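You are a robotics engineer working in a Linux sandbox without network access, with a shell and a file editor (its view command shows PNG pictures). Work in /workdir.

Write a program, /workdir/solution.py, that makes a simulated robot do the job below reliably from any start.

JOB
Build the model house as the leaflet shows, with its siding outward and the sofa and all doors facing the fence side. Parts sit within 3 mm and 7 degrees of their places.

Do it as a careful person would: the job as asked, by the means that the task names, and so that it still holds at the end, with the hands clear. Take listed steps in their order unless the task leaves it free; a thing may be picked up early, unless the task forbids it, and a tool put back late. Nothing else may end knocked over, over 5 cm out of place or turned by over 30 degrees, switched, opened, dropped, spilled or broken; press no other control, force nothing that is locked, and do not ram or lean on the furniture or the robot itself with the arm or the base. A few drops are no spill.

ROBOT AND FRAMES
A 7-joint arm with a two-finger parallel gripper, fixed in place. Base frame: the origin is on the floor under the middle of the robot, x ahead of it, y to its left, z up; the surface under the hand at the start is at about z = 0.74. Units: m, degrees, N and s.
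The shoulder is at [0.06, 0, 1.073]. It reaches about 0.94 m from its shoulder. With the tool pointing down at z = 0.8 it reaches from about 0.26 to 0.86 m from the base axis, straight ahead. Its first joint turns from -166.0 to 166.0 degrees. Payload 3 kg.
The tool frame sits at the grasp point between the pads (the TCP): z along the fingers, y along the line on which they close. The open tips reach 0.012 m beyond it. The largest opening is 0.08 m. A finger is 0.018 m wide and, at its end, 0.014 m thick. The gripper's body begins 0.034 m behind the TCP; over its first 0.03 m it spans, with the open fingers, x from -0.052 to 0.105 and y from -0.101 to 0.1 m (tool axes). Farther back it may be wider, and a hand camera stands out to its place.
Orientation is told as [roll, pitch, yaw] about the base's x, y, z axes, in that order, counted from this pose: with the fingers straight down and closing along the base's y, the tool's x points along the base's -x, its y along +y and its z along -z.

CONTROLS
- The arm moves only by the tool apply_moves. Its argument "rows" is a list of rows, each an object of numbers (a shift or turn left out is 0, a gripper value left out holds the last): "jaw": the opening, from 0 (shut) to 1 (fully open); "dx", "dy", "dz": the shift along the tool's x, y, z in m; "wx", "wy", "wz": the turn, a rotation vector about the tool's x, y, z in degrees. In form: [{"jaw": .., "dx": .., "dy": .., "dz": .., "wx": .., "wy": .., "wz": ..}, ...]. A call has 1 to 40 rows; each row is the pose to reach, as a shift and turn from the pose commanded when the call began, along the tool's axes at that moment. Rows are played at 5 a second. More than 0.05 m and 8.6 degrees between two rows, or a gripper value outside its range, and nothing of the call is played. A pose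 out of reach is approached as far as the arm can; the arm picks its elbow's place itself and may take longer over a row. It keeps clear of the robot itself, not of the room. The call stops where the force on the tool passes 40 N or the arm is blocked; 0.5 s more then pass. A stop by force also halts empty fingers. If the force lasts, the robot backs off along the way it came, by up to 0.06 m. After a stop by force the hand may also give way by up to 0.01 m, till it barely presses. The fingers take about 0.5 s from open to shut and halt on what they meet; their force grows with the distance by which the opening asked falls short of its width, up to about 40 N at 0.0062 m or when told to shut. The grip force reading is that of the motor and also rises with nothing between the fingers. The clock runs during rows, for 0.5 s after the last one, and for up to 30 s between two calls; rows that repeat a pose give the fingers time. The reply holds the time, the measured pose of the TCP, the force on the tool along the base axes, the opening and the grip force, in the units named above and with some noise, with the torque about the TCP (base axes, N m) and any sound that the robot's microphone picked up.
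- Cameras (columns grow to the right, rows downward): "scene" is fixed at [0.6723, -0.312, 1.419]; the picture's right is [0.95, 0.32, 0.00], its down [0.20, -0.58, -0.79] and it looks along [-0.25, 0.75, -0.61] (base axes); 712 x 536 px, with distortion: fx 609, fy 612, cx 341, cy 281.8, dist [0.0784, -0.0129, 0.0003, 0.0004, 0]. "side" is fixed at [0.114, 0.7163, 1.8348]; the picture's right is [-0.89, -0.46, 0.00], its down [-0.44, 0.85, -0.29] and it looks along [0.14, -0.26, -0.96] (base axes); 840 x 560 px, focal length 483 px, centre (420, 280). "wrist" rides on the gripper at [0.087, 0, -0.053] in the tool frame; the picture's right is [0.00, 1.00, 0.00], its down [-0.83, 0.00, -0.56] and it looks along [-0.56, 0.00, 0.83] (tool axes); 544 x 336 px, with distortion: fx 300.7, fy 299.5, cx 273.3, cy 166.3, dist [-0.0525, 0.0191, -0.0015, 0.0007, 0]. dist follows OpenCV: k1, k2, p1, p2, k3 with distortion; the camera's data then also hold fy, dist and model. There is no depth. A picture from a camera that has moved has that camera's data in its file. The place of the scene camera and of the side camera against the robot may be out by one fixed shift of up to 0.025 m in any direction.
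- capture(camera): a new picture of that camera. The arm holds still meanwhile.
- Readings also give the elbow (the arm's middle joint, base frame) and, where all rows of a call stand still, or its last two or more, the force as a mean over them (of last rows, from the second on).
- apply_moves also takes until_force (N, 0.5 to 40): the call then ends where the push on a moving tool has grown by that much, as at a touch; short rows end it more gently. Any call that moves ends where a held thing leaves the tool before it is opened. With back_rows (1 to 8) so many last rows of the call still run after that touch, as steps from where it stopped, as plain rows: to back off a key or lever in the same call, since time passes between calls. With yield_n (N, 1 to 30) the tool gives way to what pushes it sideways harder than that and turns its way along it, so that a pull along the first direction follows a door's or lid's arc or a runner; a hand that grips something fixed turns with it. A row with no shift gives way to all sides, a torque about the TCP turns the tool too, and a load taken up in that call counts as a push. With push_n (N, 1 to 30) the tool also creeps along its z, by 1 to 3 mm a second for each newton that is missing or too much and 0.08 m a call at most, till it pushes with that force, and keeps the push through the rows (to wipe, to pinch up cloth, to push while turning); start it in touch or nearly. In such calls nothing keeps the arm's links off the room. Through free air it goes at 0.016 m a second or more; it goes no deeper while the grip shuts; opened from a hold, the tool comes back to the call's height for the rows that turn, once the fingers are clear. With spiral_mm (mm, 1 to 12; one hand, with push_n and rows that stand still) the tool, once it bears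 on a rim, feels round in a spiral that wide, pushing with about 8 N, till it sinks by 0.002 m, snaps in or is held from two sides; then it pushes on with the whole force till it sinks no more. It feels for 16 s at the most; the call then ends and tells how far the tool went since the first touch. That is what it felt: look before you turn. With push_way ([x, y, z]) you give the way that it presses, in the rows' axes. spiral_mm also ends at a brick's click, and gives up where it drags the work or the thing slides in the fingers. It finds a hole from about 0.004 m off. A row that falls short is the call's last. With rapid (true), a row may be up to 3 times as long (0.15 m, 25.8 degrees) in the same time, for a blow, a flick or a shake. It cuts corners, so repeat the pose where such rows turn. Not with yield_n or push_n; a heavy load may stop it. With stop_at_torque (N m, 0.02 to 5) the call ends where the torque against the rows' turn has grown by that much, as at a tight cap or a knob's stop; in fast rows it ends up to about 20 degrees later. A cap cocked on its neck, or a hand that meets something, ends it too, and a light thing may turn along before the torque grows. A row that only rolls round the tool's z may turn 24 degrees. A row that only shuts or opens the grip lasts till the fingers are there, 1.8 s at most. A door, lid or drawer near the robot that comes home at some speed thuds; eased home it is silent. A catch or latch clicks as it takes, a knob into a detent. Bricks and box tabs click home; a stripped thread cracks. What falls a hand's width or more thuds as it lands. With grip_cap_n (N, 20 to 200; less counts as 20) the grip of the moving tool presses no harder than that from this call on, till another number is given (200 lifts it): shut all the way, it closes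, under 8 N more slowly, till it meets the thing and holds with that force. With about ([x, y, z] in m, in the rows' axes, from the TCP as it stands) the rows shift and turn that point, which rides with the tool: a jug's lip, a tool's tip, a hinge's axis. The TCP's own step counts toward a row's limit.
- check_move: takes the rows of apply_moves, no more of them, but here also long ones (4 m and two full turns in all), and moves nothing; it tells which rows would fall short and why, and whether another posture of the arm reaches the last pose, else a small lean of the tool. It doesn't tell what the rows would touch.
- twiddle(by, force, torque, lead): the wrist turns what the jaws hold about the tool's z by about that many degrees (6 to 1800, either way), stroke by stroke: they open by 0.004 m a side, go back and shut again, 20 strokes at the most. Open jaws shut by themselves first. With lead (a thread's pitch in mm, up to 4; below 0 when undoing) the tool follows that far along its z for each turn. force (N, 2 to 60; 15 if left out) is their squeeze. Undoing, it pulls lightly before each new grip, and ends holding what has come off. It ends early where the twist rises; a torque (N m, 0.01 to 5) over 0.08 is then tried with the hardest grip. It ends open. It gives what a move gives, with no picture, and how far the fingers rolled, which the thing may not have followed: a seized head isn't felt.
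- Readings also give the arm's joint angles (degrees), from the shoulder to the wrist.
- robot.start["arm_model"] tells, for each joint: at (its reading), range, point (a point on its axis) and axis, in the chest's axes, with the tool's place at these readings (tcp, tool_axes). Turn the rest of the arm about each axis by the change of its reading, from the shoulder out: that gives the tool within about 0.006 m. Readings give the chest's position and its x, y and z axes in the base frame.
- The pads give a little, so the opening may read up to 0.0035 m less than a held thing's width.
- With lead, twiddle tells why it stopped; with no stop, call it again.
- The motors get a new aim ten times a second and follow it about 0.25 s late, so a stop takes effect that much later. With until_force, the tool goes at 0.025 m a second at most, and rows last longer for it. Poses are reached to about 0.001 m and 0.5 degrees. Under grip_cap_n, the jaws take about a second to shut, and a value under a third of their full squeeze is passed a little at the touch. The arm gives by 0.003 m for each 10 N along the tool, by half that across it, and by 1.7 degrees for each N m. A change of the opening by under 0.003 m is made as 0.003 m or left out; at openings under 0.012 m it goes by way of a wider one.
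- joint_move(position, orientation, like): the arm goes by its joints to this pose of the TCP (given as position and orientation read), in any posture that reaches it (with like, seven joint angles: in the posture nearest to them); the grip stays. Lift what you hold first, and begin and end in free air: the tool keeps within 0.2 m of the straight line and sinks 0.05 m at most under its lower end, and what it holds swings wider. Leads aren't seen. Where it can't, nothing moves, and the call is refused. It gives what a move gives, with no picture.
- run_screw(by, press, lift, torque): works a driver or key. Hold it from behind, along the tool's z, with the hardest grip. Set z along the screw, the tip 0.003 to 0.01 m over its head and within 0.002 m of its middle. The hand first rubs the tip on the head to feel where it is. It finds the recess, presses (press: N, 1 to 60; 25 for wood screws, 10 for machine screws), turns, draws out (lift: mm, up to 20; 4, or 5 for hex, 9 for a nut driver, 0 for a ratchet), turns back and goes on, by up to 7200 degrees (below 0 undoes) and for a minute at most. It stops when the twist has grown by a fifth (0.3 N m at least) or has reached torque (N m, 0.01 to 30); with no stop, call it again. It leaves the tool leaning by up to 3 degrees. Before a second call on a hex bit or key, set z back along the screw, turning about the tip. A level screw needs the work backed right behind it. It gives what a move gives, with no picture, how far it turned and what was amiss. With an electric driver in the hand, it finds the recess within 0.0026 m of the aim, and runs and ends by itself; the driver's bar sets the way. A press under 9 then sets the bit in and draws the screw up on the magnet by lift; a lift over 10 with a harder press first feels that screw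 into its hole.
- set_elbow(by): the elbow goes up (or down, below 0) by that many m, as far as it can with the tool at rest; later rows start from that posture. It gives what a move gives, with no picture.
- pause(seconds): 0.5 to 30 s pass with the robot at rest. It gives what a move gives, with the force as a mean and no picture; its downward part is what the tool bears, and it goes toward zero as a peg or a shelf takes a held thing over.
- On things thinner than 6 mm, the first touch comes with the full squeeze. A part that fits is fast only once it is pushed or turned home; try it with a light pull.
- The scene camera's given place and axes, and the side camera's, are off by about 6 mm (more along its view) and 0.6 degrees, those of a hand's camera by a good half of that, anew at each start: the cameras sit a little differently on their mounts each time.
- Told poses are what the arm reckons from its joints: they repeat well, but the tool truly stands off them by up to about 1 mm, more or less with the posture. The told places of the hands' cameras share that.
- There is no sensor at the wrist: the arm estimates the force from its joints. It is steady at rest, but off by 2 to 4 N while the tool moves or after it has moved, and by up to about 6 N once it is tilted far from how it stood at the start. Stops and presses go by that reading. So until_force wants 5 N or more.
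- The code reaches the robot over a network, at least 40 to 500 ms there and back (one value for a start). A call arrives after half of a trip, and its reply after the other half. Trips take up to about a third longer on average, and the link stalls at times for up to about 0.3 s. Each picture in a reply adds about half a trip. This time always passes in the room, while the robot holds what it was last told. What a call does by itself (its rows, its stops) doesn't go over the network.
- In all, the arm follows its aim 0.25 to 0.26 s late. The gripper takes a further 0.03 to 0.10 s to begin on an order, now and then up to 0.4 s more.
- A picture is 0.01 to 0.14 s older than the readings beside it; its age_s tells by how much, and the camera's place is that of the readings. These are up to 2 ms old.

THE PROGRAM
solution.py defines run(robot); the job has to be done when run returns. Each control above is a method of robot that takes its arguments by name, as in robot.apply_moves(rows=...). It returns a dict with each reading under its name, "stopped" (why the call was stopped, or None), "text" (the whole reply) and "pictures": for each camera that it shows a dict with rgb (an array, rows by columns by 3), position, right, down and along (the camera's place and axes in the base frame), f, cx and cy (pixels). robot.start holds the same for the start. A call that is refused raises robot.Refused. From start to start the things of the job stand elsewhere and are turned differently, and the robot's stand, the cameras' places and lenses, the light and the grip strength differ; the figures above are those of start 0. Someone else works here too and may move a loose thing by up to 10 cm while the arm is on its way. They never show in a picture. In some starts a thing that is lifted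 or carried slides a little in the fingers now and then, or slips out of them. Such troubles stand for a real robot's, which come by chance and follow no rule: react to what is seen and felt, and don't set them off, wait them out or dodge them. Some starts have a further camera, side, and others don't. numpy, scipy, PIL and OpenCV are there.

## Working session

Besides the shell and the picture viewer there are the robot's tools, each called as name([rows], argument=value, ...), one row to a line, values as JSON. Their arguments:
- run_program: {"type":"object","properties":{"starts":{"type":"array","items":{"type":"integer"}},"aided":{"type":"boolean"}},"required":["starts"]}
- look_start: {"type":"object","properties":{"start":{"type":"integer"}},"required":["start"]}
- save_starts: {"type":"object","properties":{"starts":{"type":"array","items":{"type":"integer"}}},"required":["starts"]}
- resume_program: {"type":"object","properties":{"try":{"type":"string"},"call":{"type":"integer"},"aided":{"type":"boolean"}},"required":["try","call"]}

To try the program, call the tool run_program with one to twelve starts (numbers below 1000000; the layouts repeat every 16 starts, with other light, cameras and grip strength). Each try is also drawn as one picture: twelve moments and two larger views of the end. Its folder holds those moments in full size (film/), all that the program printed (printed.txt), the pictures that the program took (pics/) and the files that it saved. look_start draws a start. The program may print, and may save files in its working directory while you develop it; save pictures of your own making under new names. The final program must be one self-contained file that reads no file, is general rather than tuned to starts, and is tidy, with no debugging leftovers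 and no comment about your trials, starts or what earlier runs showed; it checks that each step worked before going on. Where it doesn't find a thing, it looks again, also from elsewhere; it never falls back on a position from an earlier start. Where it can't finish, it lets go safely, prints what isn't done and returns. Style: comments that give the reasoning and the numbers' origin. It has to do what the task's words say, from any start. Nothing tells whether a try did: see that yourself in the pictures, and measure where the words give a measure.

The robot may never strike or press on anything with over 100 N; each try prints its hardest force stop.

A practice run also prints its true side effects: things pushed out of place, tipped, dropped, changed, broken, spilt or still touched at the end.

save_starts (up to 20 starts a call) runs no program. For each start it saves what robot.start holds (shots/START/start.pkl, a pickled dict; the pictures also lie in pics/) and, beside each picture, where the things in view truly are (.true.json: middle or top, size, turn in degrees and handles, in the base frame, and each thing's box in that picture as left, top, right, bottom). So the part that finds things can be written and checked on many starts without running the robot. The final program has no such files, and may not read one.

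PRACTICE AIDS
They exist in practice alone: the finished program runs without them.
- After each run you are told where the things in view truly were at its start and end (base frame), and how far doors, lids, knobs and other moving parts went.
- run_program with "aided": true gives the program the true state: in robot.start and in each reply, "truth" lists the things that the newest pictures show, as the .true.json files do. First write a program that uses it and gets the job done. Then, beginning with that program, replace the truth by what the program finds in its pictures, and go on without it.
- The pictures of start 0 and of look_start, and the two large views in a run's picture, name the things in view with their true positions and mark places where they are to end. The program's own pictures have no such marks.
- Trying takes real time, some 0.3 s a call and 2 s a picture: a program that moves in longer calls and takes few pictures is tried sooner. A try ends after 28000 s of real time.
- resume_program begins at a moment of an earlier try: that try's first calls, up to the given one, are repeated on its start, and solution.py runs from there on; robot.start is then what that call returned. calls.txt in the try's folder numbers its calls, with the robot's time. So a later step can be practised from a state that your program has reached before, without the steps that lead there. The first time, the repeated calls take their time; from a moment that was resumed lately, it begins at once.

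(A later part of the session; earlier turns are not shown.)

```bash
cd /workdir && ls && wc -l src/*.py
```

```text
bak
dev
lay.py
pics
runs
shots
solution.py
src
start0
   207 src/a_geom.py
   315 src/b_kit.py
   282 src/c_view.py
   112 src/d_find.py
   216 src/d_trace.py
   208 src/e_arm.py
   278 src/f_plan.py
    79 src/g_move.py
   213 src/h_survey.py
   166 src/h_track.py
   241 src/i_build.py
  2317 total
```

```bash
cd /workdir && cat src/i_build.py
```

```text
# ---------------------------------------------------------------- building

# N. A touch is the least that the force reading tells; much more turns a wall in the fingers.
TOUCH, PUSH = 5, 10
SOFT_GRIP, FULL_GRIP = 20, 200
EASY = 5   # the cost of a carry that no detour could better by much


class Builder(Tracker):
    """Takes the parts to their places."""

    def __init__(self, robot):
        super().__init__(robot)
        self.done = []
        self.leg = None          # the carry that is under way
        self.target = None       # and the Place where it was to end
        self.just_found = None   # a part that was seen from all sides a moment ago

    def build(self):
        for step in STEPS:
            # A mishap may have knocked other parts, and after the garage the house is closed.
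            if self.insist(step) > 1 or step.name in ("garage", STEPS[-1].name):
                self.mend()

    def insist(self, step):
        """Does a step; tells how many tries that took."""
        for tries in range(1, 9):
            try:
                self.recover(step)
                self.do(step)
                self.done.append(step)
                return tries
            except Trouble as trouble:
                print(f"{step.name}: {trouble}")
        raise Trouble(f"the {step.name} couldn't be built in")

    def mend(self):
        """Looks at the work from all sides, and does those steps again whose parts don't sit."""
        views = self.look_round(self.things["base"].at[:3, 3] + 0.03 * Z, 0.33, 58)
        self.see_stand(views, "base")
        for step in [step for step in STEPS if step in self.done]:
            name = self.used[step.name]
            if self.open_to(views, name) and not self.seen_at(views, name, step.place):
                self.done.remove(step)
                self.lose(name)
                self.insist(step)

    def recover(self, step):
        """Gets back to empty fingers and a known pose for every part."""
        if self.held and self.arm.gripping:
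            self.put_aside()
        if self.held:
            self.lost[self.held.name], self.held = self.held.moved(self.arm.at @ self.held.at, False), None
        for name in list(self.lost):
            self.find_again(name, step.place)
            self.just_found = name

    def do(self, step):
        names = [b.name for b in self.things.values() if b.shape is step.shape and b.name not in self.used.values()]
        for _ in range(6):
            parts = [self.things[name] for name in ([self.used[step.name]] if step.name in self.used else names)]
            if self.sits(parts[0], step.place):
                return self.put(parts[0].moved(self.goal(step.place)), self.used[step.place.carrier])
            routes = [route for route in (self.route(part, step.place) for part in parts) if route]
            if not routes:
                raise Trouble("there is no way to take it to its place")
            _, self.leg, self.target = min(routes, key=lambda route: route[0])
            self.used[step.name] = self.leg.start.name
            self.take(self.leg)
            self.set_down(self.target)
        raise Trouble("it doesn't get nearer to its place")

    def free_spots(self, room, count=3):
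        """The roomiest spots of the table within easy reach, well apart (mm, in its frame)."""
        spots = np.array([(x, y, 0) for x in range(-500, 501, 25) for y in range(-270, 151, 25)], float)
        points = apply(self.top.at, spots * MM)
        reach = np.linalg.norm((points - SHOULDER)[:, :2], axis=1)
        # A round part may roll, so the table's edge counts like an obstacle.
        inside = np.minimum((TABLE_TOP.high - np.abs(spots * MM))[:, :2].min(1), 0.15)
        merit = np.array([room.gap(point[None], most) for point, most in zip(points, inside)])
        merit -= 0.25 * np.abs(reach - 0.5)
        for _ in range(count):
            best = spots[merit.argmax()]
            merit[np.linalg.norm(spots - best, axis=1) < 120] = -np.inf
            yield best

    def parks(self, part):
        """Places where a part can be set down, to be taken another way."""
        long = (part.shape.high - part.shape.low)[0]
        out = [slot for slot, room in self.slots if part.shape not in LOOSE.values() and long <= room
               and all(apart(self.goal(slot), body.at)[0] > 0.02 for body in self.things.values())]
        for spot, (rest, cost) in itertools.product(self.free_spots(self.room(part.name, -1)), rests_of(part.shape)):
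            upright = rest[2, 2] > 0.999
            yaws = range(0, max(part.shape.period, 1) if upright else 360, 45)
            out += [Place(None, (*spot, yaw), 0, rest=rest, cost=cost) for yaw in yaws]
        return out

    def route(self, part, home):
        """The cheapest way home as (cost, first Leg, the Place where that ends), or None."""
        room = self.room(part.name)
        stands = [Stand(part, room), Stand(part.moved(self.goal(home)), room)]
        leg = stands[0].carry_to(stands[1])
        if leg and leg.cost < EASY:
            return leg.cost, leg, home
        parks = self.parks(part)
        stands += [Stand(part.moved(self.goal(place)), room) for place in parks]
        way = cheapest_way(stands, np.array([0, 0] + [place.cost for place in parks]))
        return way and (*way[:2], [None, home, *parks][way[2]])

    def hold_at(self, place):
        """The Hold with which the part in the fingers can be left at a Place, or None."""
        return Stand(self.held.moved(self.goal(place), False), self.room()).hold(self.leg.index, False)

    def put_aside(self):
        """Sets the part down again; on the bare table, if it didn't go into the rack."""
        holds = [(self.hold_at(place), place) for place in self.parks(self.held)
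                 if not place.carrier or place.carrier != self.target.carrier]
        holds = [(hold.cost + place.cost, place) for hold, place in holds if hold]
        if not holds:
            raise Trouble("there is no place to put it down")
        self.set_down(min(holds, key=lambda pair: pair[0])[1])

    def take(self, leg):
        name, grasp = leg.start.name, leg.grasp
        grip = leg.take.like @ grasp.tool
        views = self.side_view(name, leg.start.at @ grip)
        self.travel(raised(backed(leg.start.at @ grip), STANDOFF - BACK), leg.take.opening)
        found = self.see_part(views + [self.arm.look()], name)
        if found.merit > LIKELY:
            self.follow(found.body)
        elif name != self.just_found:
            self.lose(name)
            raise Trouble("it isn't where it was")
        self.just_found, tool = None, self.things[name].at @ grip
        self.arm.go([raised(backed(tool), 0.75 * STANDOFF - BACK)])
        if self.arm.go([backed(tool), tool], row=0.005, until_force=PUSH):
            self.arm.learn()
        elif apart(self.arm.at, tool)[0] < 2 * MM:   # the fingertips have come down beside a flat part
            self.arm.go([raised(self.arm.at, 1 * MM)])
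        else:
            self.give_up(name, leg.take.opening, "the fingers met something")
        # Closing centres the part between the pads and squares it; along the pads it stays put.
        off = step_of(inv(self.arm.at) @ tool) * [1, 0, 1, 0, 1, 0]
        # Pads that wedge a part against what it stands on press hard, so the full squeeze comes in the air.
        self.arm.grip(0, grip_cap_n=SOFT_GRIP)
        if not -4.5 * MM < self.arm.width - grasp.width < 1.5 * MM:
            self.give_up(name, leg.take.opening, "the jaws didn't close on it")
        self.held = Body(name, self.things.pop(name).shape, from_step(off) @ inv(grasp.tool), held=True)
        self.arm.gripping, start = True, self.arm.aim
        self.arm.play([raised(start, h * MM) for h in (1, 3, 6)])
        self.arm.play([raised(start, h * MM) for h in (10, 18, 30, 45)], 0,
                      grip_cap_n=FULL_GRIP if grasp.area > 40 else SOFT_GRIP)

    def let_go(self, opening):
        self.arm.grip(opening)
        out = backed(self.arm.aim)
        self.arm.play([between(self.arm.aim, out, share) for share in (0.12, 0.32, 0.6, 1)]
                      + [raised(out, share * (STANDOFF - BACK)) for share in (0.6, 1)])

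    def give_up(self, name, opening, reason):
        self.lose(name)
        self.let_go(opening)
        raise Trouble(reason)

    def set_down(self, place):
        """Takes the part in the fingers to a Place, feels it in and lets go."""
        def tool_for(offset):
            return self.spot(place) @ offset @ place.rest @ hold.like @ inv(self.held.at)

        def miss():
            return (self.arm.at @ self.held.at @ inv(hold.like) - self.goal(place))[:3, 3]

        def height():
            return miss()[2]

        def look(blocked):
            view = self.arm.look()
            self.see_held(view, blocked)
            if place.carrier:
                self.see_carrier([view], self.used[place.carrier])

        self.target, hold, inside = place, None, place.entry - 1.5 * MM
        for tries in range(6):
            if not hold or np.linalg.norm(miss()[:2]) > 0.025 or height() > place.lead_in[0][2, 3] + 0.045:
                hold = self.hold_at(place)
                if not hold:
                    raise Trouble("the hand has no room at its place")
                self.travel(raised(tool_for(place.lead_in[0]), 0.02))
                look(blocked=False)
                continue
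            # A part that got as far as the rim only has to come up a little for the next try.
            way = place.lead_in if height() > place.entry + 5 * MM else [shift(z=place.entry + 8 * MM), place.lead_in[-1]]
            self.arm.go([tool_for(way[0])], row=0.008)
            if self.arm.go([tool_for(p) for p in way[1:]], row=3 * MM, until_force=TOUCH):
                self.arm.learn()
                self.arm.go([tool_for(shift(z=-2.5 * MM))], row=1.2 * MM, until_force=TOUCH)
            if height() > place.seat:
                look(blocked=True)
            if max(place.seat, inside) < height() < place.entry + 3 * MM and np.linalg.norm(miss()[:2]) < 1.2 * MM:
                self.arm.feel_down(PUSH, 3 * MM)
                look(blocked=True)
            if place.seat < height() < inside:
                self.arm.go([raised(self.arm.aim, -height() - 2.5 * MM)], row=1.2 * MM, until_force=PUSH)
            # One that is in but twice goes no deeper may sit lower in the fingers; the last look tells.
            if height() < place.seat or (tries > 1 and height() < inside):
                return self.leave(place, hold)
        raise Trouble("it doesn't go in")

    def leave(self, place, hold):
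        name, carrier = self.held.name, self.used.get(place.carrier)
        self.put(self.held.moved(self.goal(place) @ hold.like, False), carrier)
        self.held = None
        self.let_go(hold.opening)
        views = [self.arm.look()] + self.side_view(name, self.arm.aim)
        if carrier:
            self.see_carrier(views, carrier)
        if not self.seen_at(views, name, place):
            self.lose(name)
            raise Trouble("it doesn't seem to sit right")

    def finish(self):
        """Leaves nothing in the fingers and the hand well clear."""
        try:
            if self.held and self.arm.gripping:
                self.put_aside()
        except Trouble:
            if self.held and self.arm.gripping:
                self.arm.gripping = False
                self.arm.go([raised(self.arm.aim, self.table - self.arm.aim[2, 3])], row=4 * MM, until_force=TOUCH)
                self.let_go(min(self.arm.width + 6 * MM, FULL_OPENING))
        self.arm.go([raised(self.arm.aim, max(0, self.table + 0.25 - self.arm.aim[2, 3]))])


def run(robot):
    builder = Builder(robot)
    try:
        builder.survey()
        builder.build()
    except Trouble as trouble:
        print(f"Stopped: {trouble}. Not done:", ", ".join(step.name for step in STEPS if step not in builder.done))
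    builder.finish()
```

```bash
cd /workdir && cat src/a_geom.py src/b_kit.py
```

```text
import functools
import itertools

import cv2
import numpy as np
from scipy import ndimage
from scipy.sparse.csgraph import dijkstra
from scipy.spatial import ConvexHull, cKDTree
from scipy.spatial.transform import Rotation

MM = 1e-3
X, Y, Z = np.eye(3)


# ---------------------------------------------------------------- poses
# A pose is a 4 x 4 matrix; lengths are in m and angles in degrees.

def pose(p=(0, 0, 0), rot=np.eye(3)):
    out = np.eye(4)
    out[:3, :3], out[:3, 3] = rot, p
    return out


def shift(x=0.0, y=0.0, z=0.0):
    return pose((x, y, z))


def turn(axis, degrees):
    return pose(rot=cv2.Rodrigues(unit(axis) * np.radians(degrees))[0])


def flat(x, y, z, yaw):
    return shift(x, y, z) @ turn(Z, yaw)


def inv(a):
    return pose(-a[:3, :3].T @ a[:3, 3], a[:3, :3].T)


def apply(a, points):
    return np.asarray(points, float) @ a[:3, :3].T + a[:3, 3]


def unit(v):
    v = np.asarray(v, float)
    return v / np.maximum(np.linalg.norm(v, axis=-1, keepdims=True), 1e-12)


def yaw_of(a):
    return np.degrees(np.arctan2(a[1, 0], a[0, 0]))


def wrap(degrees, period=360.0):
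    return (degrees + period / 2) % period - period / 2


def step_of(a):
    """A pose as six numbers: its shift and its rotation vector (radians)."""
    return np.r_[a[:3, 3], Rotation.from_matrix(a[:3, :3]).as_rotvec()]


def from_step(six):
    return pose(six[:3], cv2.Rodrigues(np.array(six[3:], float))[0])


def apart(a, b):
    """Distance and angle between two poses."""
    six = step_of(inv(a) @ b)
    return np.linalg.norm(six[:3]), np.degrees(np.linalg.norm(six[3:]))


def raised(a, height):
    return shift(z=height) @ a


# The six ways in which a box can lie, and all 24 in which it can stand square to the axes.
SIDES_UP = [np.eye(4), turn(X, 90), turn(X, -90), turn(Y, 90), turn(Y, -90), turn(X, 180)]
SQUARE_TURNS = np.array([(turn(Z, a) @ side)[:3, :3] for side in SIDES_UP for a in range(0, 360, 90)])


# ---------------------------------------------------------------- shapes

def box(x, y, z):
    """The corners of a box; a single number is a width about zero."""
    spans = [(-s / 2, s / 2) if np.isscalar(s) else s for s in (x, y, z)]
    return np.array(list(itertools.product(*spans)), float)


def rect(cx, cy, wide, deep, z):
    return np.array([(cx + i * wide / 2, cy + j * deep / 2, z)
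                     for i, j in ((-1, -1), (1, -1), (1, 1), (-1, 1))])


def circle(cx, cy, diameter, z, n=32):
    a = np.arange(n) * 2 * np.pi / n
    return np.c_[cx + diameter / 2 * np.cos(a), cy + diameter / 2 * np.sin(a), np.full(n, z)]


def drum(diameter, z0, z1, n=32):
    return np.r_[circle(0, 0, diameter, z0, n), circle(0, 0, diameter, z1, n)]


def facets(corners):
    """The hull of some points and the distinct planes (n, d) that bound it."""
    hull = ConvexHull(corners)
    _, first, which = np.unique(np.round(hull.equations, 5) + 0.0, axis=0,
                                return_index=True, return_inverse=True)
    return hull, hull.equations[first], which.ravel()


def outside(planes, points):
    """How far points are outside a convex solid; a lower bound that is exact over its faces."""
    return (planes[:, :3] @ points.T + planes[:, 3:]).max(0)


class Shape:
    """What a thing looks like and what room it takes, given in mm.

    It is made of convex solids, which hide things and collide, of edges, which
    are looked for in pictures, and of spots whose paint is known.
    """
    EDGE_STEP = 1.0
    halo = 0.5 * MM   # how much larger it counts where it may hide another thing
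    paints = ()       # none for a thing whose paint isn't known all over

    def __init__(self):
        self.solids, self.corners, self._lines, self._spots = [], [], [], []

    def line(self, a, b, n1, n2=None, bevel=0.0, rim_only=False):
        """An edge between faces with these normals; rim_only: seen as an outline alone."""
        self._lines.append((np.array(a, float), np.array(b, float), unit(n1),
                            unit(n1 if n2 is None else n2), bevel, rim_only))

    def loop(self, points, normal):
        for a, b in zip(points, np.roll(points, -1, axis=0)):
            self.line(a, b, normal)

    def spots(self, points, normal, paint):
        self._spots += [(p, normal, paint) for p in np.reshape(points, (-1, 3))]

    def solid(self, corners, paint=None, bevel=0.0, edges=True, step=5.0):
        """edges: True, False, or a test of an edge's two ends."""
        corners = np.asarray(corners, float)
        hull, planes, which = facets(corners)
        self.solids.append(planes * [1, 1, 1, MM])
        self.corners.append(corners[hull.vertices] * MM)
        for i, beside in enumerate(hull.neighbors if edges else ()):
            for k, j in enumerate(beside):
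                if which[i] < which[j]:
                    a, b = corners[np.delete(hull.simplices[i], k)]
                    n1, n2 = planes[which[i], :3], planes[which[j], :3]
                    if edges is True or edges(a, b):
                        self.line(a, b, n1, n2, bevel, rim_only=n1 @ n2 > 0.9)
        for i, plane in enumerate(planes if paint else ()):
            face = corners[np.unique(hull.simplices[which == i])]
            area = sum(np.linalg.norm(np.cross(*(t[1:] - t[0]))) / 2
                       for t in corners[hull.simplices[which == i]])
            count = int(np.clip(round(area / step ** 2), 1, 40))
            mix = np.random.default_rng(i).dirichlet(np.full(len(face), 0.6), count)
            self.spots(0.75 * mix @ face + 0.25 * face.mean(0), plane[:3], paint)
        return self

    def finish(self):
        """Turns the edges into samples, each on the axis of its edge's rounding."""
        rows = []
        for index, (a, b, n1, n2, bevel, rim_only) in enumerate(self._lines):
            length = np.linalg.norm(b - a)
            n = max(1, int(round(length / self.EDGE_STEP)))
            inward = -bevel * (n1 + n2) / (1 + n1 @ n2)
            for s in (np.arange(n) + 0.5) / n:
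                rows.append(np.r_[(a + s * (b - a) + inward) * MM, (b - a) / length, n1, n2,
                                  bevel * MM, rim_only, index])
        rows = np.reshape(rows, (-1, 15))
        self.points, self.along, self.n1, self.n2 = np.split(rows[:, :12], 4, axis=1)
        self.bevel, self.rim_only, self.line_of = rows[:, 12], rows[:, 13] > 0, rows[:, 14].astype(int)
        self.sharp = self.points + (self.n1 + self.n2) * (
            self.bevel / (1 + (self.n1 * self.n2).sum(1)))[:, None]
        # Golden-ratio ranks: any leading share of them is spread evenly along an edge.
        self.rank = np.arange(len(rows)) * 0.6180339887 % 1
        self.spot_points = np.reshape([s[0] for s in self._spots], (-1, 3)) * MM
        self.spot_normals = np.reshape([s[1] for s in self._spots], (-1, 3)).astype(float)
        self.spot_paints = np.array([s[2] for s in self._spots])
        every = np.concatenate(self.corners)
        self.hull = every[ConvexHull(every).vertices]
        self.low, self.high = every.min(0), every.max(0)
        self.middle = (self.low + self.high) / 2
        self.radius = np.linalg.norm(every - self.middle, axis=1).max()
        return self

    def first_hit(self, eye, points, grow=0.0):
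        """What share of each sight line from the eye to a point is free of the solids (own frame)."""
        share, rays = np.ones(len(points)), points - eye
        reach = np.clip(rays @ (self.middle - eye) / (rays * rays).sum(1), 0, 1)
        near = np.flatnonzero(np.linalg.norm(eye + reach[:, None] * rays - self.middle, axis=1)
                              < self.radius + abs(grow))
        for planes in self.solids if len(near) else ():
            start = planes[:, :3] @ eye + planes[:, 3] - grow
            rate = planes[:, :3] @ rays[near].T
            at = -start[:, None] / np.where(np.abs(rate) < 1e-12, 1e-12, rate)
            enter = np.maximum(np.where(rate < 0, at, 0).max(0), 0)
            leave = np.where(rate >= 0, at, 1).min(0)
            share[near] = np.minimum(share[near], np.where(enter < leave, enter, 1))
        return share

    def clearance(self, points):
        """How far points (own frame) are outside all the solids."""
        return np.min([outside(planes, points) for planes in self.solids], axis=0)
# ---------------------------------------------------------------- the kit
# All sizes are in mm, measured once on close pictures of the parts. A part's frame has z up,
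# its origin in the middle of the face it rests on when built in, and its front (siding, door,
# seat) toward -y. The base's origin is the middle of its lawn, with the fence side toward -y.

HOUSE_X, HOUSE_Y = -75.0, 35.0
WALL_HIGH, TAB_DEEP = 62.0, 8.0


def above(z):
    return lambda a, b: max(a[2], b[2]) > z + 0.01


def on_front(s, y, cx, wide, z0, z1, paint=None):
    """A painted rectangle on a face that looks toward -y."""
    s.loop(np.array([(cx - wide / 2, y, z0), (cx + wide / 2, y, z0),
                     (cx + wide / 2, y, z1), (cx - wide / 2, y, z1)]), -Y)
    if paint:
        s.spots([(cx + i * wide, y, z0 + k * (z1 - z0))
                 for i in (-0.25, 0, 0.25) for k in (0.25, 0.5, 0.75)], -Y, paint)


def make_base():
    s = Shape().solid(box(330, 210, (-20, 0)), edges=lambda a, b: min(a[2], b[2]) > -1)
    hx, hy = HOUSE_X, HOUSE_Y
    for opening in [(hx, hy - 45, 95.8, 6.7), (hx, hy + 45, 95.8, 6.7),
                    (hx - 63, hy, 6.7, 72.8), (hx + 63, hy, 6.7, 72.8),
                    (-122, -88, 51.2, 5.7), (-28, -88, 51.2, 5.7),
                    (40, 45, 49.2, 67.2), (124, -45, 23.2, 29.2), (-93, 43, 45.2, 21.2)]:
        s.loop(rect(*opening, 0), Z)
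    for ring in [(124, 52, 51.2), (124, 52, 64.3), (-41, 49, 19.2)]:
        s.loop(circle(*ring, 0, 48), Z)
    for x, y in ((hx - 8, -14), (hx + 8, -14), (18, 11), (62, 11)):   # path and driveway
        s.line((x, -105, 0), (x, y, 0), Z)
    s.spots([(x, y, 0) for x in (-155, -110, -40, 5, 80, 155) for y in (-70, -40)], Z, "green")
    s.spots([(x, y, 0) for x in (-155, 5, 80) for y in (10, 50, 95)], Z, "green")
    s.spots([(x, y, 0) for x in (-120, -95, -70, -45) for y in (10, 68)], Z, "wood")
    s.spots([(40, y, 0) for y in (-85, -55, -25, -5)], Z, "grey")
    s.spots([(40, 30, 0), (40, 60, 0), (124, 52, 0), (124, -45, 0)], Z, "wood")   # the recesses' floors
    return s.finish()


def make_table():
    """Its origin is the middle of its top, with the robot toward -y."""
    s = Shape().solid(box(1200, 700, (-25, 0)), bevel=2, edges=lambda a, b: min(a[2], b[2]) > -1)
    s.spots([(x, -330, 0) for x in range(-550, 551, 100)], Z, "table")
    s.spots([(x, y, 0) for x in (-580, 580) for y in range(-300, 100, 100)], Z, "table")
    return s.finish()


def make_surroundings():
    """In the table's frame: the wall with its brochure rack, the water cooler and the dispenser."""
    s = Shape()
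    for x, y in (((-900, 900), (290, 500)), ((-900, -620), (-150, 290)), ((650, 900), (150, 290))):
        s.solid(box(x, y, (0, 1000)), edges=False)
    return s.finish()


RACK_WALL_SLOTS = [(0, y) for y in (-67.5, -22.5, 22.5, 67.5)]
RACK_FENCE_SLOTS = [(x, 135.5) for x in (-45, 45)]


def make_rack(loaded=False):
    """Its origin lies on its top, midway between the two middle wall slots."""
    s = Shape().solid(box(176, (-89, 157), (-18, 0)), edges=above(-18))
    s.spots([(x, y, 0) for x in (-80, -68, 68, 80) for y in range(-80, 100, 30)], Z, "slate")
    s.spots([(x, y, 0) for x in (-70, -25, 25, 70) for y in (110, 150)], Z, "slate")
    for x, y in () if loaded else RACK_FENCE_SLOTS:
        s.loop(rect(x, y, 51.2, 5.7, 0), Z)
    for (_, y), side in itertools.product(() if loaded else RACK_WALL_SLOTS, (-3.35, 3.35)):
        s.line((-36, y + side, 0), (36, y + side, 0), Z)
    for _, y in RACK_WALL_SLOTS if loaded else ():
        s.solid(box(96, (y - 3, y + 3), (0, WALL_HIGH)), edges=lambda a, b: a[0] != b[0] and a[2] > 0)
        s.spots([(x, y, WALL_HIGH) for x in range(-42, 43, 12)], Z, "wood")
    return s.finish()


def make_leaflet():
    """A board that leans back from its foot, with all the room under it counted as solid."""
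    lean = turn(X, 60)
    face = apply(lean, rect(0, 155, 424, 310, 0)) + 2 * Z
    s = Shape().solid(np.r_[face, face * [1, 1, 0], rect(0, 90, 424, 180, 0)], edges=False)
    s.loop(face, lean[:3, 2])
    s.loop(apply(lean, rect(102, 45.5, 108, 69, 0)) + 2 * Z, lean[:3, 2])   # the view from above
    printed = {"green": [(60, 27), (90, 27), (132, 20), (150, 40), (-62, 38), (-85, 22)],
               "red": [(60, 48), (60, 68), (90, 48), (90, 68), (-120, 72), (-105, 68)],
               "paper": [(x, y) for x in (-185, -25, 25, 185) for y in (25, 60)]}
    for paint, places in printed.items():
        s.spots(apply(lean, [(x, y, 0) for x, y in places]) + 2 * Z, lean[:3, 2], paint)
    return s.finish()


def make_wall(long, windows, door=False, peg=False):
    s = Shape().solid(box(long, 6, (0, WALL_HIGH)))
    s.solid(box(long - 24, 6, (-TAB_DEEP, 0)), edges=False)
    for x in windows:
        on_front(s, -3, x, 22.5, 22.5, 47.5, "glass")
    if door:
        on_front(s, -3, 0, 19, 0, 45, "door")
    if peg:
        s.solid(drum(5, WALL_HIGH, WALL_HIGH + 7.5, 12), edges=False)
    along = np.linspace(-long / 2 + 5, long / 2 - 5, 9)
    s.spots([(x, -3, z) for x in along for z in (52, 57)], -Y, "yellow")
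    s.spots([(x, -3, z) for x in along[[0, 1, 2, 6, 7, 8]] for z in (8, 15)], -Y, "yellow")
    s.spots([(x, 3, z) for x in along for z in (15, 35, 55)], Y, "wood")
    s.spots([(x, 0, WALL_HIGH) for x in along], Z, "wood")
    for side in (-1, 1):
        s.spots([(side * long / 2, 0, z) for z in (10, 25, 40, 55)], side * X, "wood")
    return s.finish()


def make_fence():
    s = Shape().solid(box(76, 4.5, (0, 5)), "white", bevel=0.4)
    for x in range(-35, 36, 10):
        s.solid(box((x - 3, x + 3), 4.5, (5, 28)), "white", bevel=0.6, edges=above(5), step=8)
    s.solid(box(70, 3, (16, 20)), edges=False)
    s.solid(box(50, 4.5, (-TAB_DEEP, 0)), edges=False)
    return s.finish()


def make_sofa():
    s = Shape().solid(box(44, 20, (0, 14)), "blue", bevel=2,
                      edges=lambda a, b: min(a[2], b[2]) < 1 or max(a[1], b[1]) < 0)
    s.solid(box(43.6, (4, 10), (14, 26)), "blue", bevel=2, edges=above(14))
    for x in ((-21.8, -17), (17, 21.8)):
        s.solid(box(x, (-10, 4), (14, 20)), "blue", bevel=1.5,
                edges=lambda a, b: max(a[2], b[2]) > 15 and min(a[1], b[1]) < 0)
    return s.finish()


def make_heater():
    s = Shape().solid(np.r_[drum(18, 0, 39), circle(0, 0, 16.5, 41), circle(0, 0, 13, 42)], edges=False)
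    for a, b in zip(circle(0, 0, 18, 0), np.roll(circle(0, 0, 18, 0), 1, axis=0)):
        out = unit(a + b)
        s.line(a, b, out, -Z, bevel=1, rim_only=True)
        s.line(a + 42 * Z, b + 42 * Z, out, Z, bevel=3.5, rim_only=True)
        s.line(a + Z, a + 39 * Z, out, apply(turn(Z, 360 / 32), out), rim_only=True)
    for z in (10, 20, 30):
        for p in circle(0, 0, 18, z, 8):
            s.spots(p, unit(p * [1, 1, 0]), "steel")
    s.spots(circle(0, 0, 11, 42, 6), Z, "steel")
    return s.solid(drum(6, 42, 47, 16), edges=above(42)).finish()


def make_attic():
    s = Shape().solid(box(140, 100, (0, 8)), "wood", step=12)
    s.solid(box(50, 12, (8, 26)), "wood", bevel=0.8, step=8)
    for x in (-63, 63):
        s.loop(circle(x, 0, 6.6, 8, 16), Z)
    return s.finish()


ROOF_RIDGE, ROOF_EAVE = 44.0, 1.3
CHIMNEY_X = 52.0


def make_house_roof():
    def slope(y):
        return ROOF_RIDGE - abs(y) * (ROOF_RIDGE - ROOF_EAVE) / 56

    ends = [(x, y, slope(y)) for x in (-75, 75) for y in (-56, 0, 56)]
    s = Shape().solid(np.r_[rect(0, 0, 150, 112, 0), ends], "red", step=12,
                      edges=lambda a, b: a[1] != 0 or b[1] != 0)
    s.solid(box((-43, 27), 12, (slope(6), 56)), "red", bevel=1.2, edges=above(slope(6)), step=8)
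    half = 7.6
    for side in (-1, 1):
        normal = (0, side * (ROOF_RIDGE - ROOF_EAVE), 56)
        rim = [(CHIMNEY_X + i * half, side * j * half, slope(j * half))
               for i, j in ((-1, 0), (-1, 1), (1, 1), (1, 0))]
        for a, b in zip(rim, rim[1:]):
            s.line(a, b, normal)
    return s.finish()


def make_chimney():
    s = Shape().solid(box(14, 14, (0, 39)), "brick", bevel=0.5, edges=lambda a, b: min(a[2], b[2]) < 1)
    return s.solid(box(17, 17, (39, 43)), "dark", bevel=0.5).finish()


def make_garage():
    s = Shape().solid(box(48, 66, (0, 44)))
    s.loop(rect(0, 0, 38, 56, 44), Z)
    on_front(s, -33, 0, 38, 4, 36, "grey")
    for side in (-1, 1):
        s.spots([(side * 24, y, z) for y in (-24, -8, 8, 24) for z in (10, 22, 34)], side * X, "yellow")
        s.spots([(side * 21.5, y, 44) for y in (-24, -8, 8, 24)], Z, "yellow")
        s.spots([(x, side * 30.5, 44) for x in (-15, 0, 15)], Z, "yellow")
    s.spots([(x, 33, z) for x in (-10, 0, 10) for z in (12, 20, 28)], Y, "yellow")
    s.spots([(x, y, 44) for x in (-10, 10) for y in (-18, 0, 18)], Z, "yellow")
    return s.finish()


def make_garage_roof():
    s = Shape().solid(box(54, 72, (0, 9)), "dark", bevel=0.5, step=10)
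    s.loop(rect(0, 0, 37, 55, -8), -Z)
    s.spots([(x, y, -8) for x in range(-14, 15, 7) for y in range(-24, 25, 8)], -Z, "wood")
    return s.solid(box(37, 55, (-8, 0)), edges=False).finish()


def make_pool():
    s = Shape().solid(drum(50, 0, 20, 48))
    s.loop(circle(0, 0, 45, 20, 48), Z)
    s.spots(np.r_[circle(0, 0, 34, 20, 12), circle(0, 0, 16, 20, 6)], Z, "water")
    s.spots(circle(0, 0, 34, 0, 6), -Z, "white")
    for p in circle(0, 0, 50, 10, 8):
        s.spots(p, unit(p * [1, 1, 0]), "white")
    return s.finish()


def make_doghouse():
    ridge = [(0, -14, 30), (0, 14, 30)]
    s = Shape().solid(np.r_[box(22, 28, (0, 20)), ridge], bevel=0.6)
    s.spots([(x, -14, z) for x in (-3, 0, 3) for z in (6, 9, 12)], -Y, "hole")
    s.spots([(x, 14, z) for x in (-3, 0, 3) for z in (6, 9, 12)], Y, "orange")
    for side in (-1, 1):
        s.spots([(side * 11, y, z) for y in (-9, 0, 9) for z in (6, 14)], side * X, "orange")
        s.spots([(side * x, y, 30 - x * 10 / 11) for x in (3, 7) for y in (-9, 0, 9)],
                unit((side * 10, 0, 11)), "orange")
    return s.finish()


def make_finger(side):
    """In the tool's axes, with its pad's face at y = 0."""
    s, mirror = Shape(), np.array([1, side, 1])
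    s.solid(box(18, (0, 14.6), (-5, 12)) * mirror, edges=False)
    s.solid(np.r_[box(18, (9, 16), (-5, -4)), box(21, (17, 27), (-34, -19))] * mirror, edges=False)
    s.line(mirror * (9, 9.35, -3), mirror * (9, 9.35, 7), X)      # dark pad against white finger
    s.line(mirror * (9, 1, 10.15), mirror * (9, 8, 10.15), X)     # the pad's tip, rounded off
    s.line(mirror * (7, 8.55, -5.1), mirror * (-7, 8.55, -5.1), -Z)   # the pad's back
    s.halo = 2 * MM
    return s.finish()


def kind(shape, paints, period, grips=()):
    """Tells a shape what a search for it and a grasp on it have to know.

    paints: what to look for; period: the turn about z after which it is the same (0: round);
    grips: boxes with the axes along which the jaws may close on them.
    """
    shape.paints, shape.period, shape.grips = paints, period, grips
    shape.likes = [turn(Z, a) for a in np.arange(0, 360, period or 15)]
    return shape


def wall_kind(long, windows, **features):
    return kind(make_wall(long, windows, **features), ("yellow", "wood"), 360,
                [(box(long, 6, (0, WALL_HIGH)), "y"), (box(long - 24, 6, (-TAB_DEEP, WALL_HIGH)), "z")])


BASE = kind(make_base(), ("green",), 360)
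RACK, FULL_RACK = kind(make_rack(), ("slate",), 360), kind(make_rack(loaded=True), ("slate",), 360)
TABLE_TOP = kind(make_table(), ("table",), 360)
LEAFLET, SURROUNDINGS = make_leaflet(), make_surroundings()
LOOSE = {   # the large and plain ones first: each one found narrows the search for the rest
    "house roof": kind(make_house_roof(), ("red",), 360, [(box((-43, 27), 12, (40, 56)), "y")]),
    "attic floor": kind(make_attic(), ("wood",), 180, [(box(50, 12, (8, 26)), "xy")]),
    "garage": kind(make_garage(), ("yellow",), 360, [(box(48, 66, (0, 44)), "xy")]),
    "garage roof": kind(make_garage_roof(), ("dark",), 180, [(box(54, 72, (0, 9)), "xy")]),
    "pool": kind(make_pool(), ("water",), 0, [(box(6, 50, (0, 20)), "y")]),
    "sofa": kind(make_sofa(), ("blue",), 360, [(box(44, 20, (0, 19)), "x"), (box(44, 20, (0, 17)), "y")]),
    "doghouse": kind(make_doghouse(), ("orange",), 360, [(box(22, 28, (0, 20)), "x"), (box(20, 28, (0, 24)), "y")]),
    "chimney": kind(make_chimney(), ("brick", "dark"), 90,
                    [(box(17, 17, (39, 43)), "y"), (box(14, 14, (0, 39)), "y"), (box(14, 14, (0, 43)), "z")]),
    "heater": kind(make_heater(), ("steel",), 0, [(box(6, 18, (0, 39)), "y"), (box(6, 6, (0, 47)), "z")]),
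}
WALLS = {"end wall": wall_kind(96, [0], peg=True), "door wall": wall_kind(119, [-37, 37], door=True),
         "window wall": wall_kind(119, [-37, 0, 37])}
FENCE = kind(make_fence(), ("white",), 180, [(box(76, 4.5, (0, 28)), "xy"), (box(50, 4.5, (-TAB_DEEP, 28)), "z")])
KINDS = {**LOOSE, **WALLS, "fence": FENCE}


class Place:
    """Where a part is to go (mm, degrees), in the frame of what carries it.

    entry: how far above its place the part is when it starts to fit in.
    lead_in: the way down to there, as (shift along the part, height, tilt).
    rest: its pose at that spot, if it isn't upright; cost: how unwelcome it is as a stop on the way.
    """

    def __init__(self, carrier, at, entry, lead_in=(), rest=np.eye(4), cost=1.5):
        self.carrier, self.entry, self.rest, self.cost = carrier, entry * MM, rest, cost
        self.seat = max(2 * MM, 0.3 * self.entry) if entry else 12 * MM   # from here it drops home by itself
        self.at = flat(*np.multiply(at[:3], MM), at[3])
        self.lead_in = [shift(x * MM, 0, z * MM) @ turn(Y, tilt)
                        for x, z, tilt in [*(lead_in or [(0, entry + 12, 0)]), (0, entry + 3, 0)]]


class Step:
    def __init__(self, name, part, *place):
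        self.name, self.shape, self.place = name, KINDS[part], Place(*place)


# A long wall has only 0.5 mm a side between the end walls, but these can lean outward a little.
# So one corner dips in first and pushes its end wall aside, which makes room for the other.
BETWEEN_WALLS = [(-2.5, WALL_HIGH + 14, 4), (-2.5, WALL_HIGH, 4), (2, WALL_HIGH, 4), (2, WALL_HIGH - 5, 0),
                 (0, WALL_HIGH - 9, 0)]

# The leaflet's steps 2 to 8. Within a step the lower part comes first, to leave the hand room.
STEPS = [
    Step("sofa", "sofa", "base", (-93, 43, -5, 0), 5),
    Step("heater", "heater", "base", (-41, 49, -7, 0), 7),
    Step("left wall", "end wall", "base", (HOUSE_X - 63, HOUSE_Y, 0, -90), TAB_DEEP),
    Step("right wall", "end wall", "base", (HOUSE_X + 63, HOUSE_Y, 0, 90), TAB_DEEP),
    Step("door wall", "door wall", "base", (HOUSE_X, HOUSE_Y - 45, 0, 0), TAB_DEEP, BETWEEN_WALLS),
    Step("window wall", "window wall", "base", (HOUSE_X, HOUSE_Y + 45, 0, 180), TAB_DEEP, BETWEEN_WALLS),
    Step("garage", "garage", "base", (40, 45, -5, 0), 5),
    Step("attic floor", "attic floor", "base", (HOUSE_X, HOUSE_Y, WALL_HIGH, 0), 7.5),
    Step("garage roof", "garage roof", "garage", (0, 0, 44, 0), 8),
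    Step("house roof", "house roof", "attic floor", (0, 0, 8, 0), 18),
    Step("pool", "pool", "base", (124, 52, -5, 0), 5),
    Step("doghouse", "doghouse", "base", (124, -45, -5, 0), 5),
    Step("chimney", "chimney", "house roof", (CHIMNEY_X, 0, 26, 0), 18),
    Step("right fence", "fence", "base", (-28, -88, 0, 0), TAB_DEEP),
    Step("left fence", "fence", "base", (-122, -88, 0, 0), TAB_DEEP),
]
```

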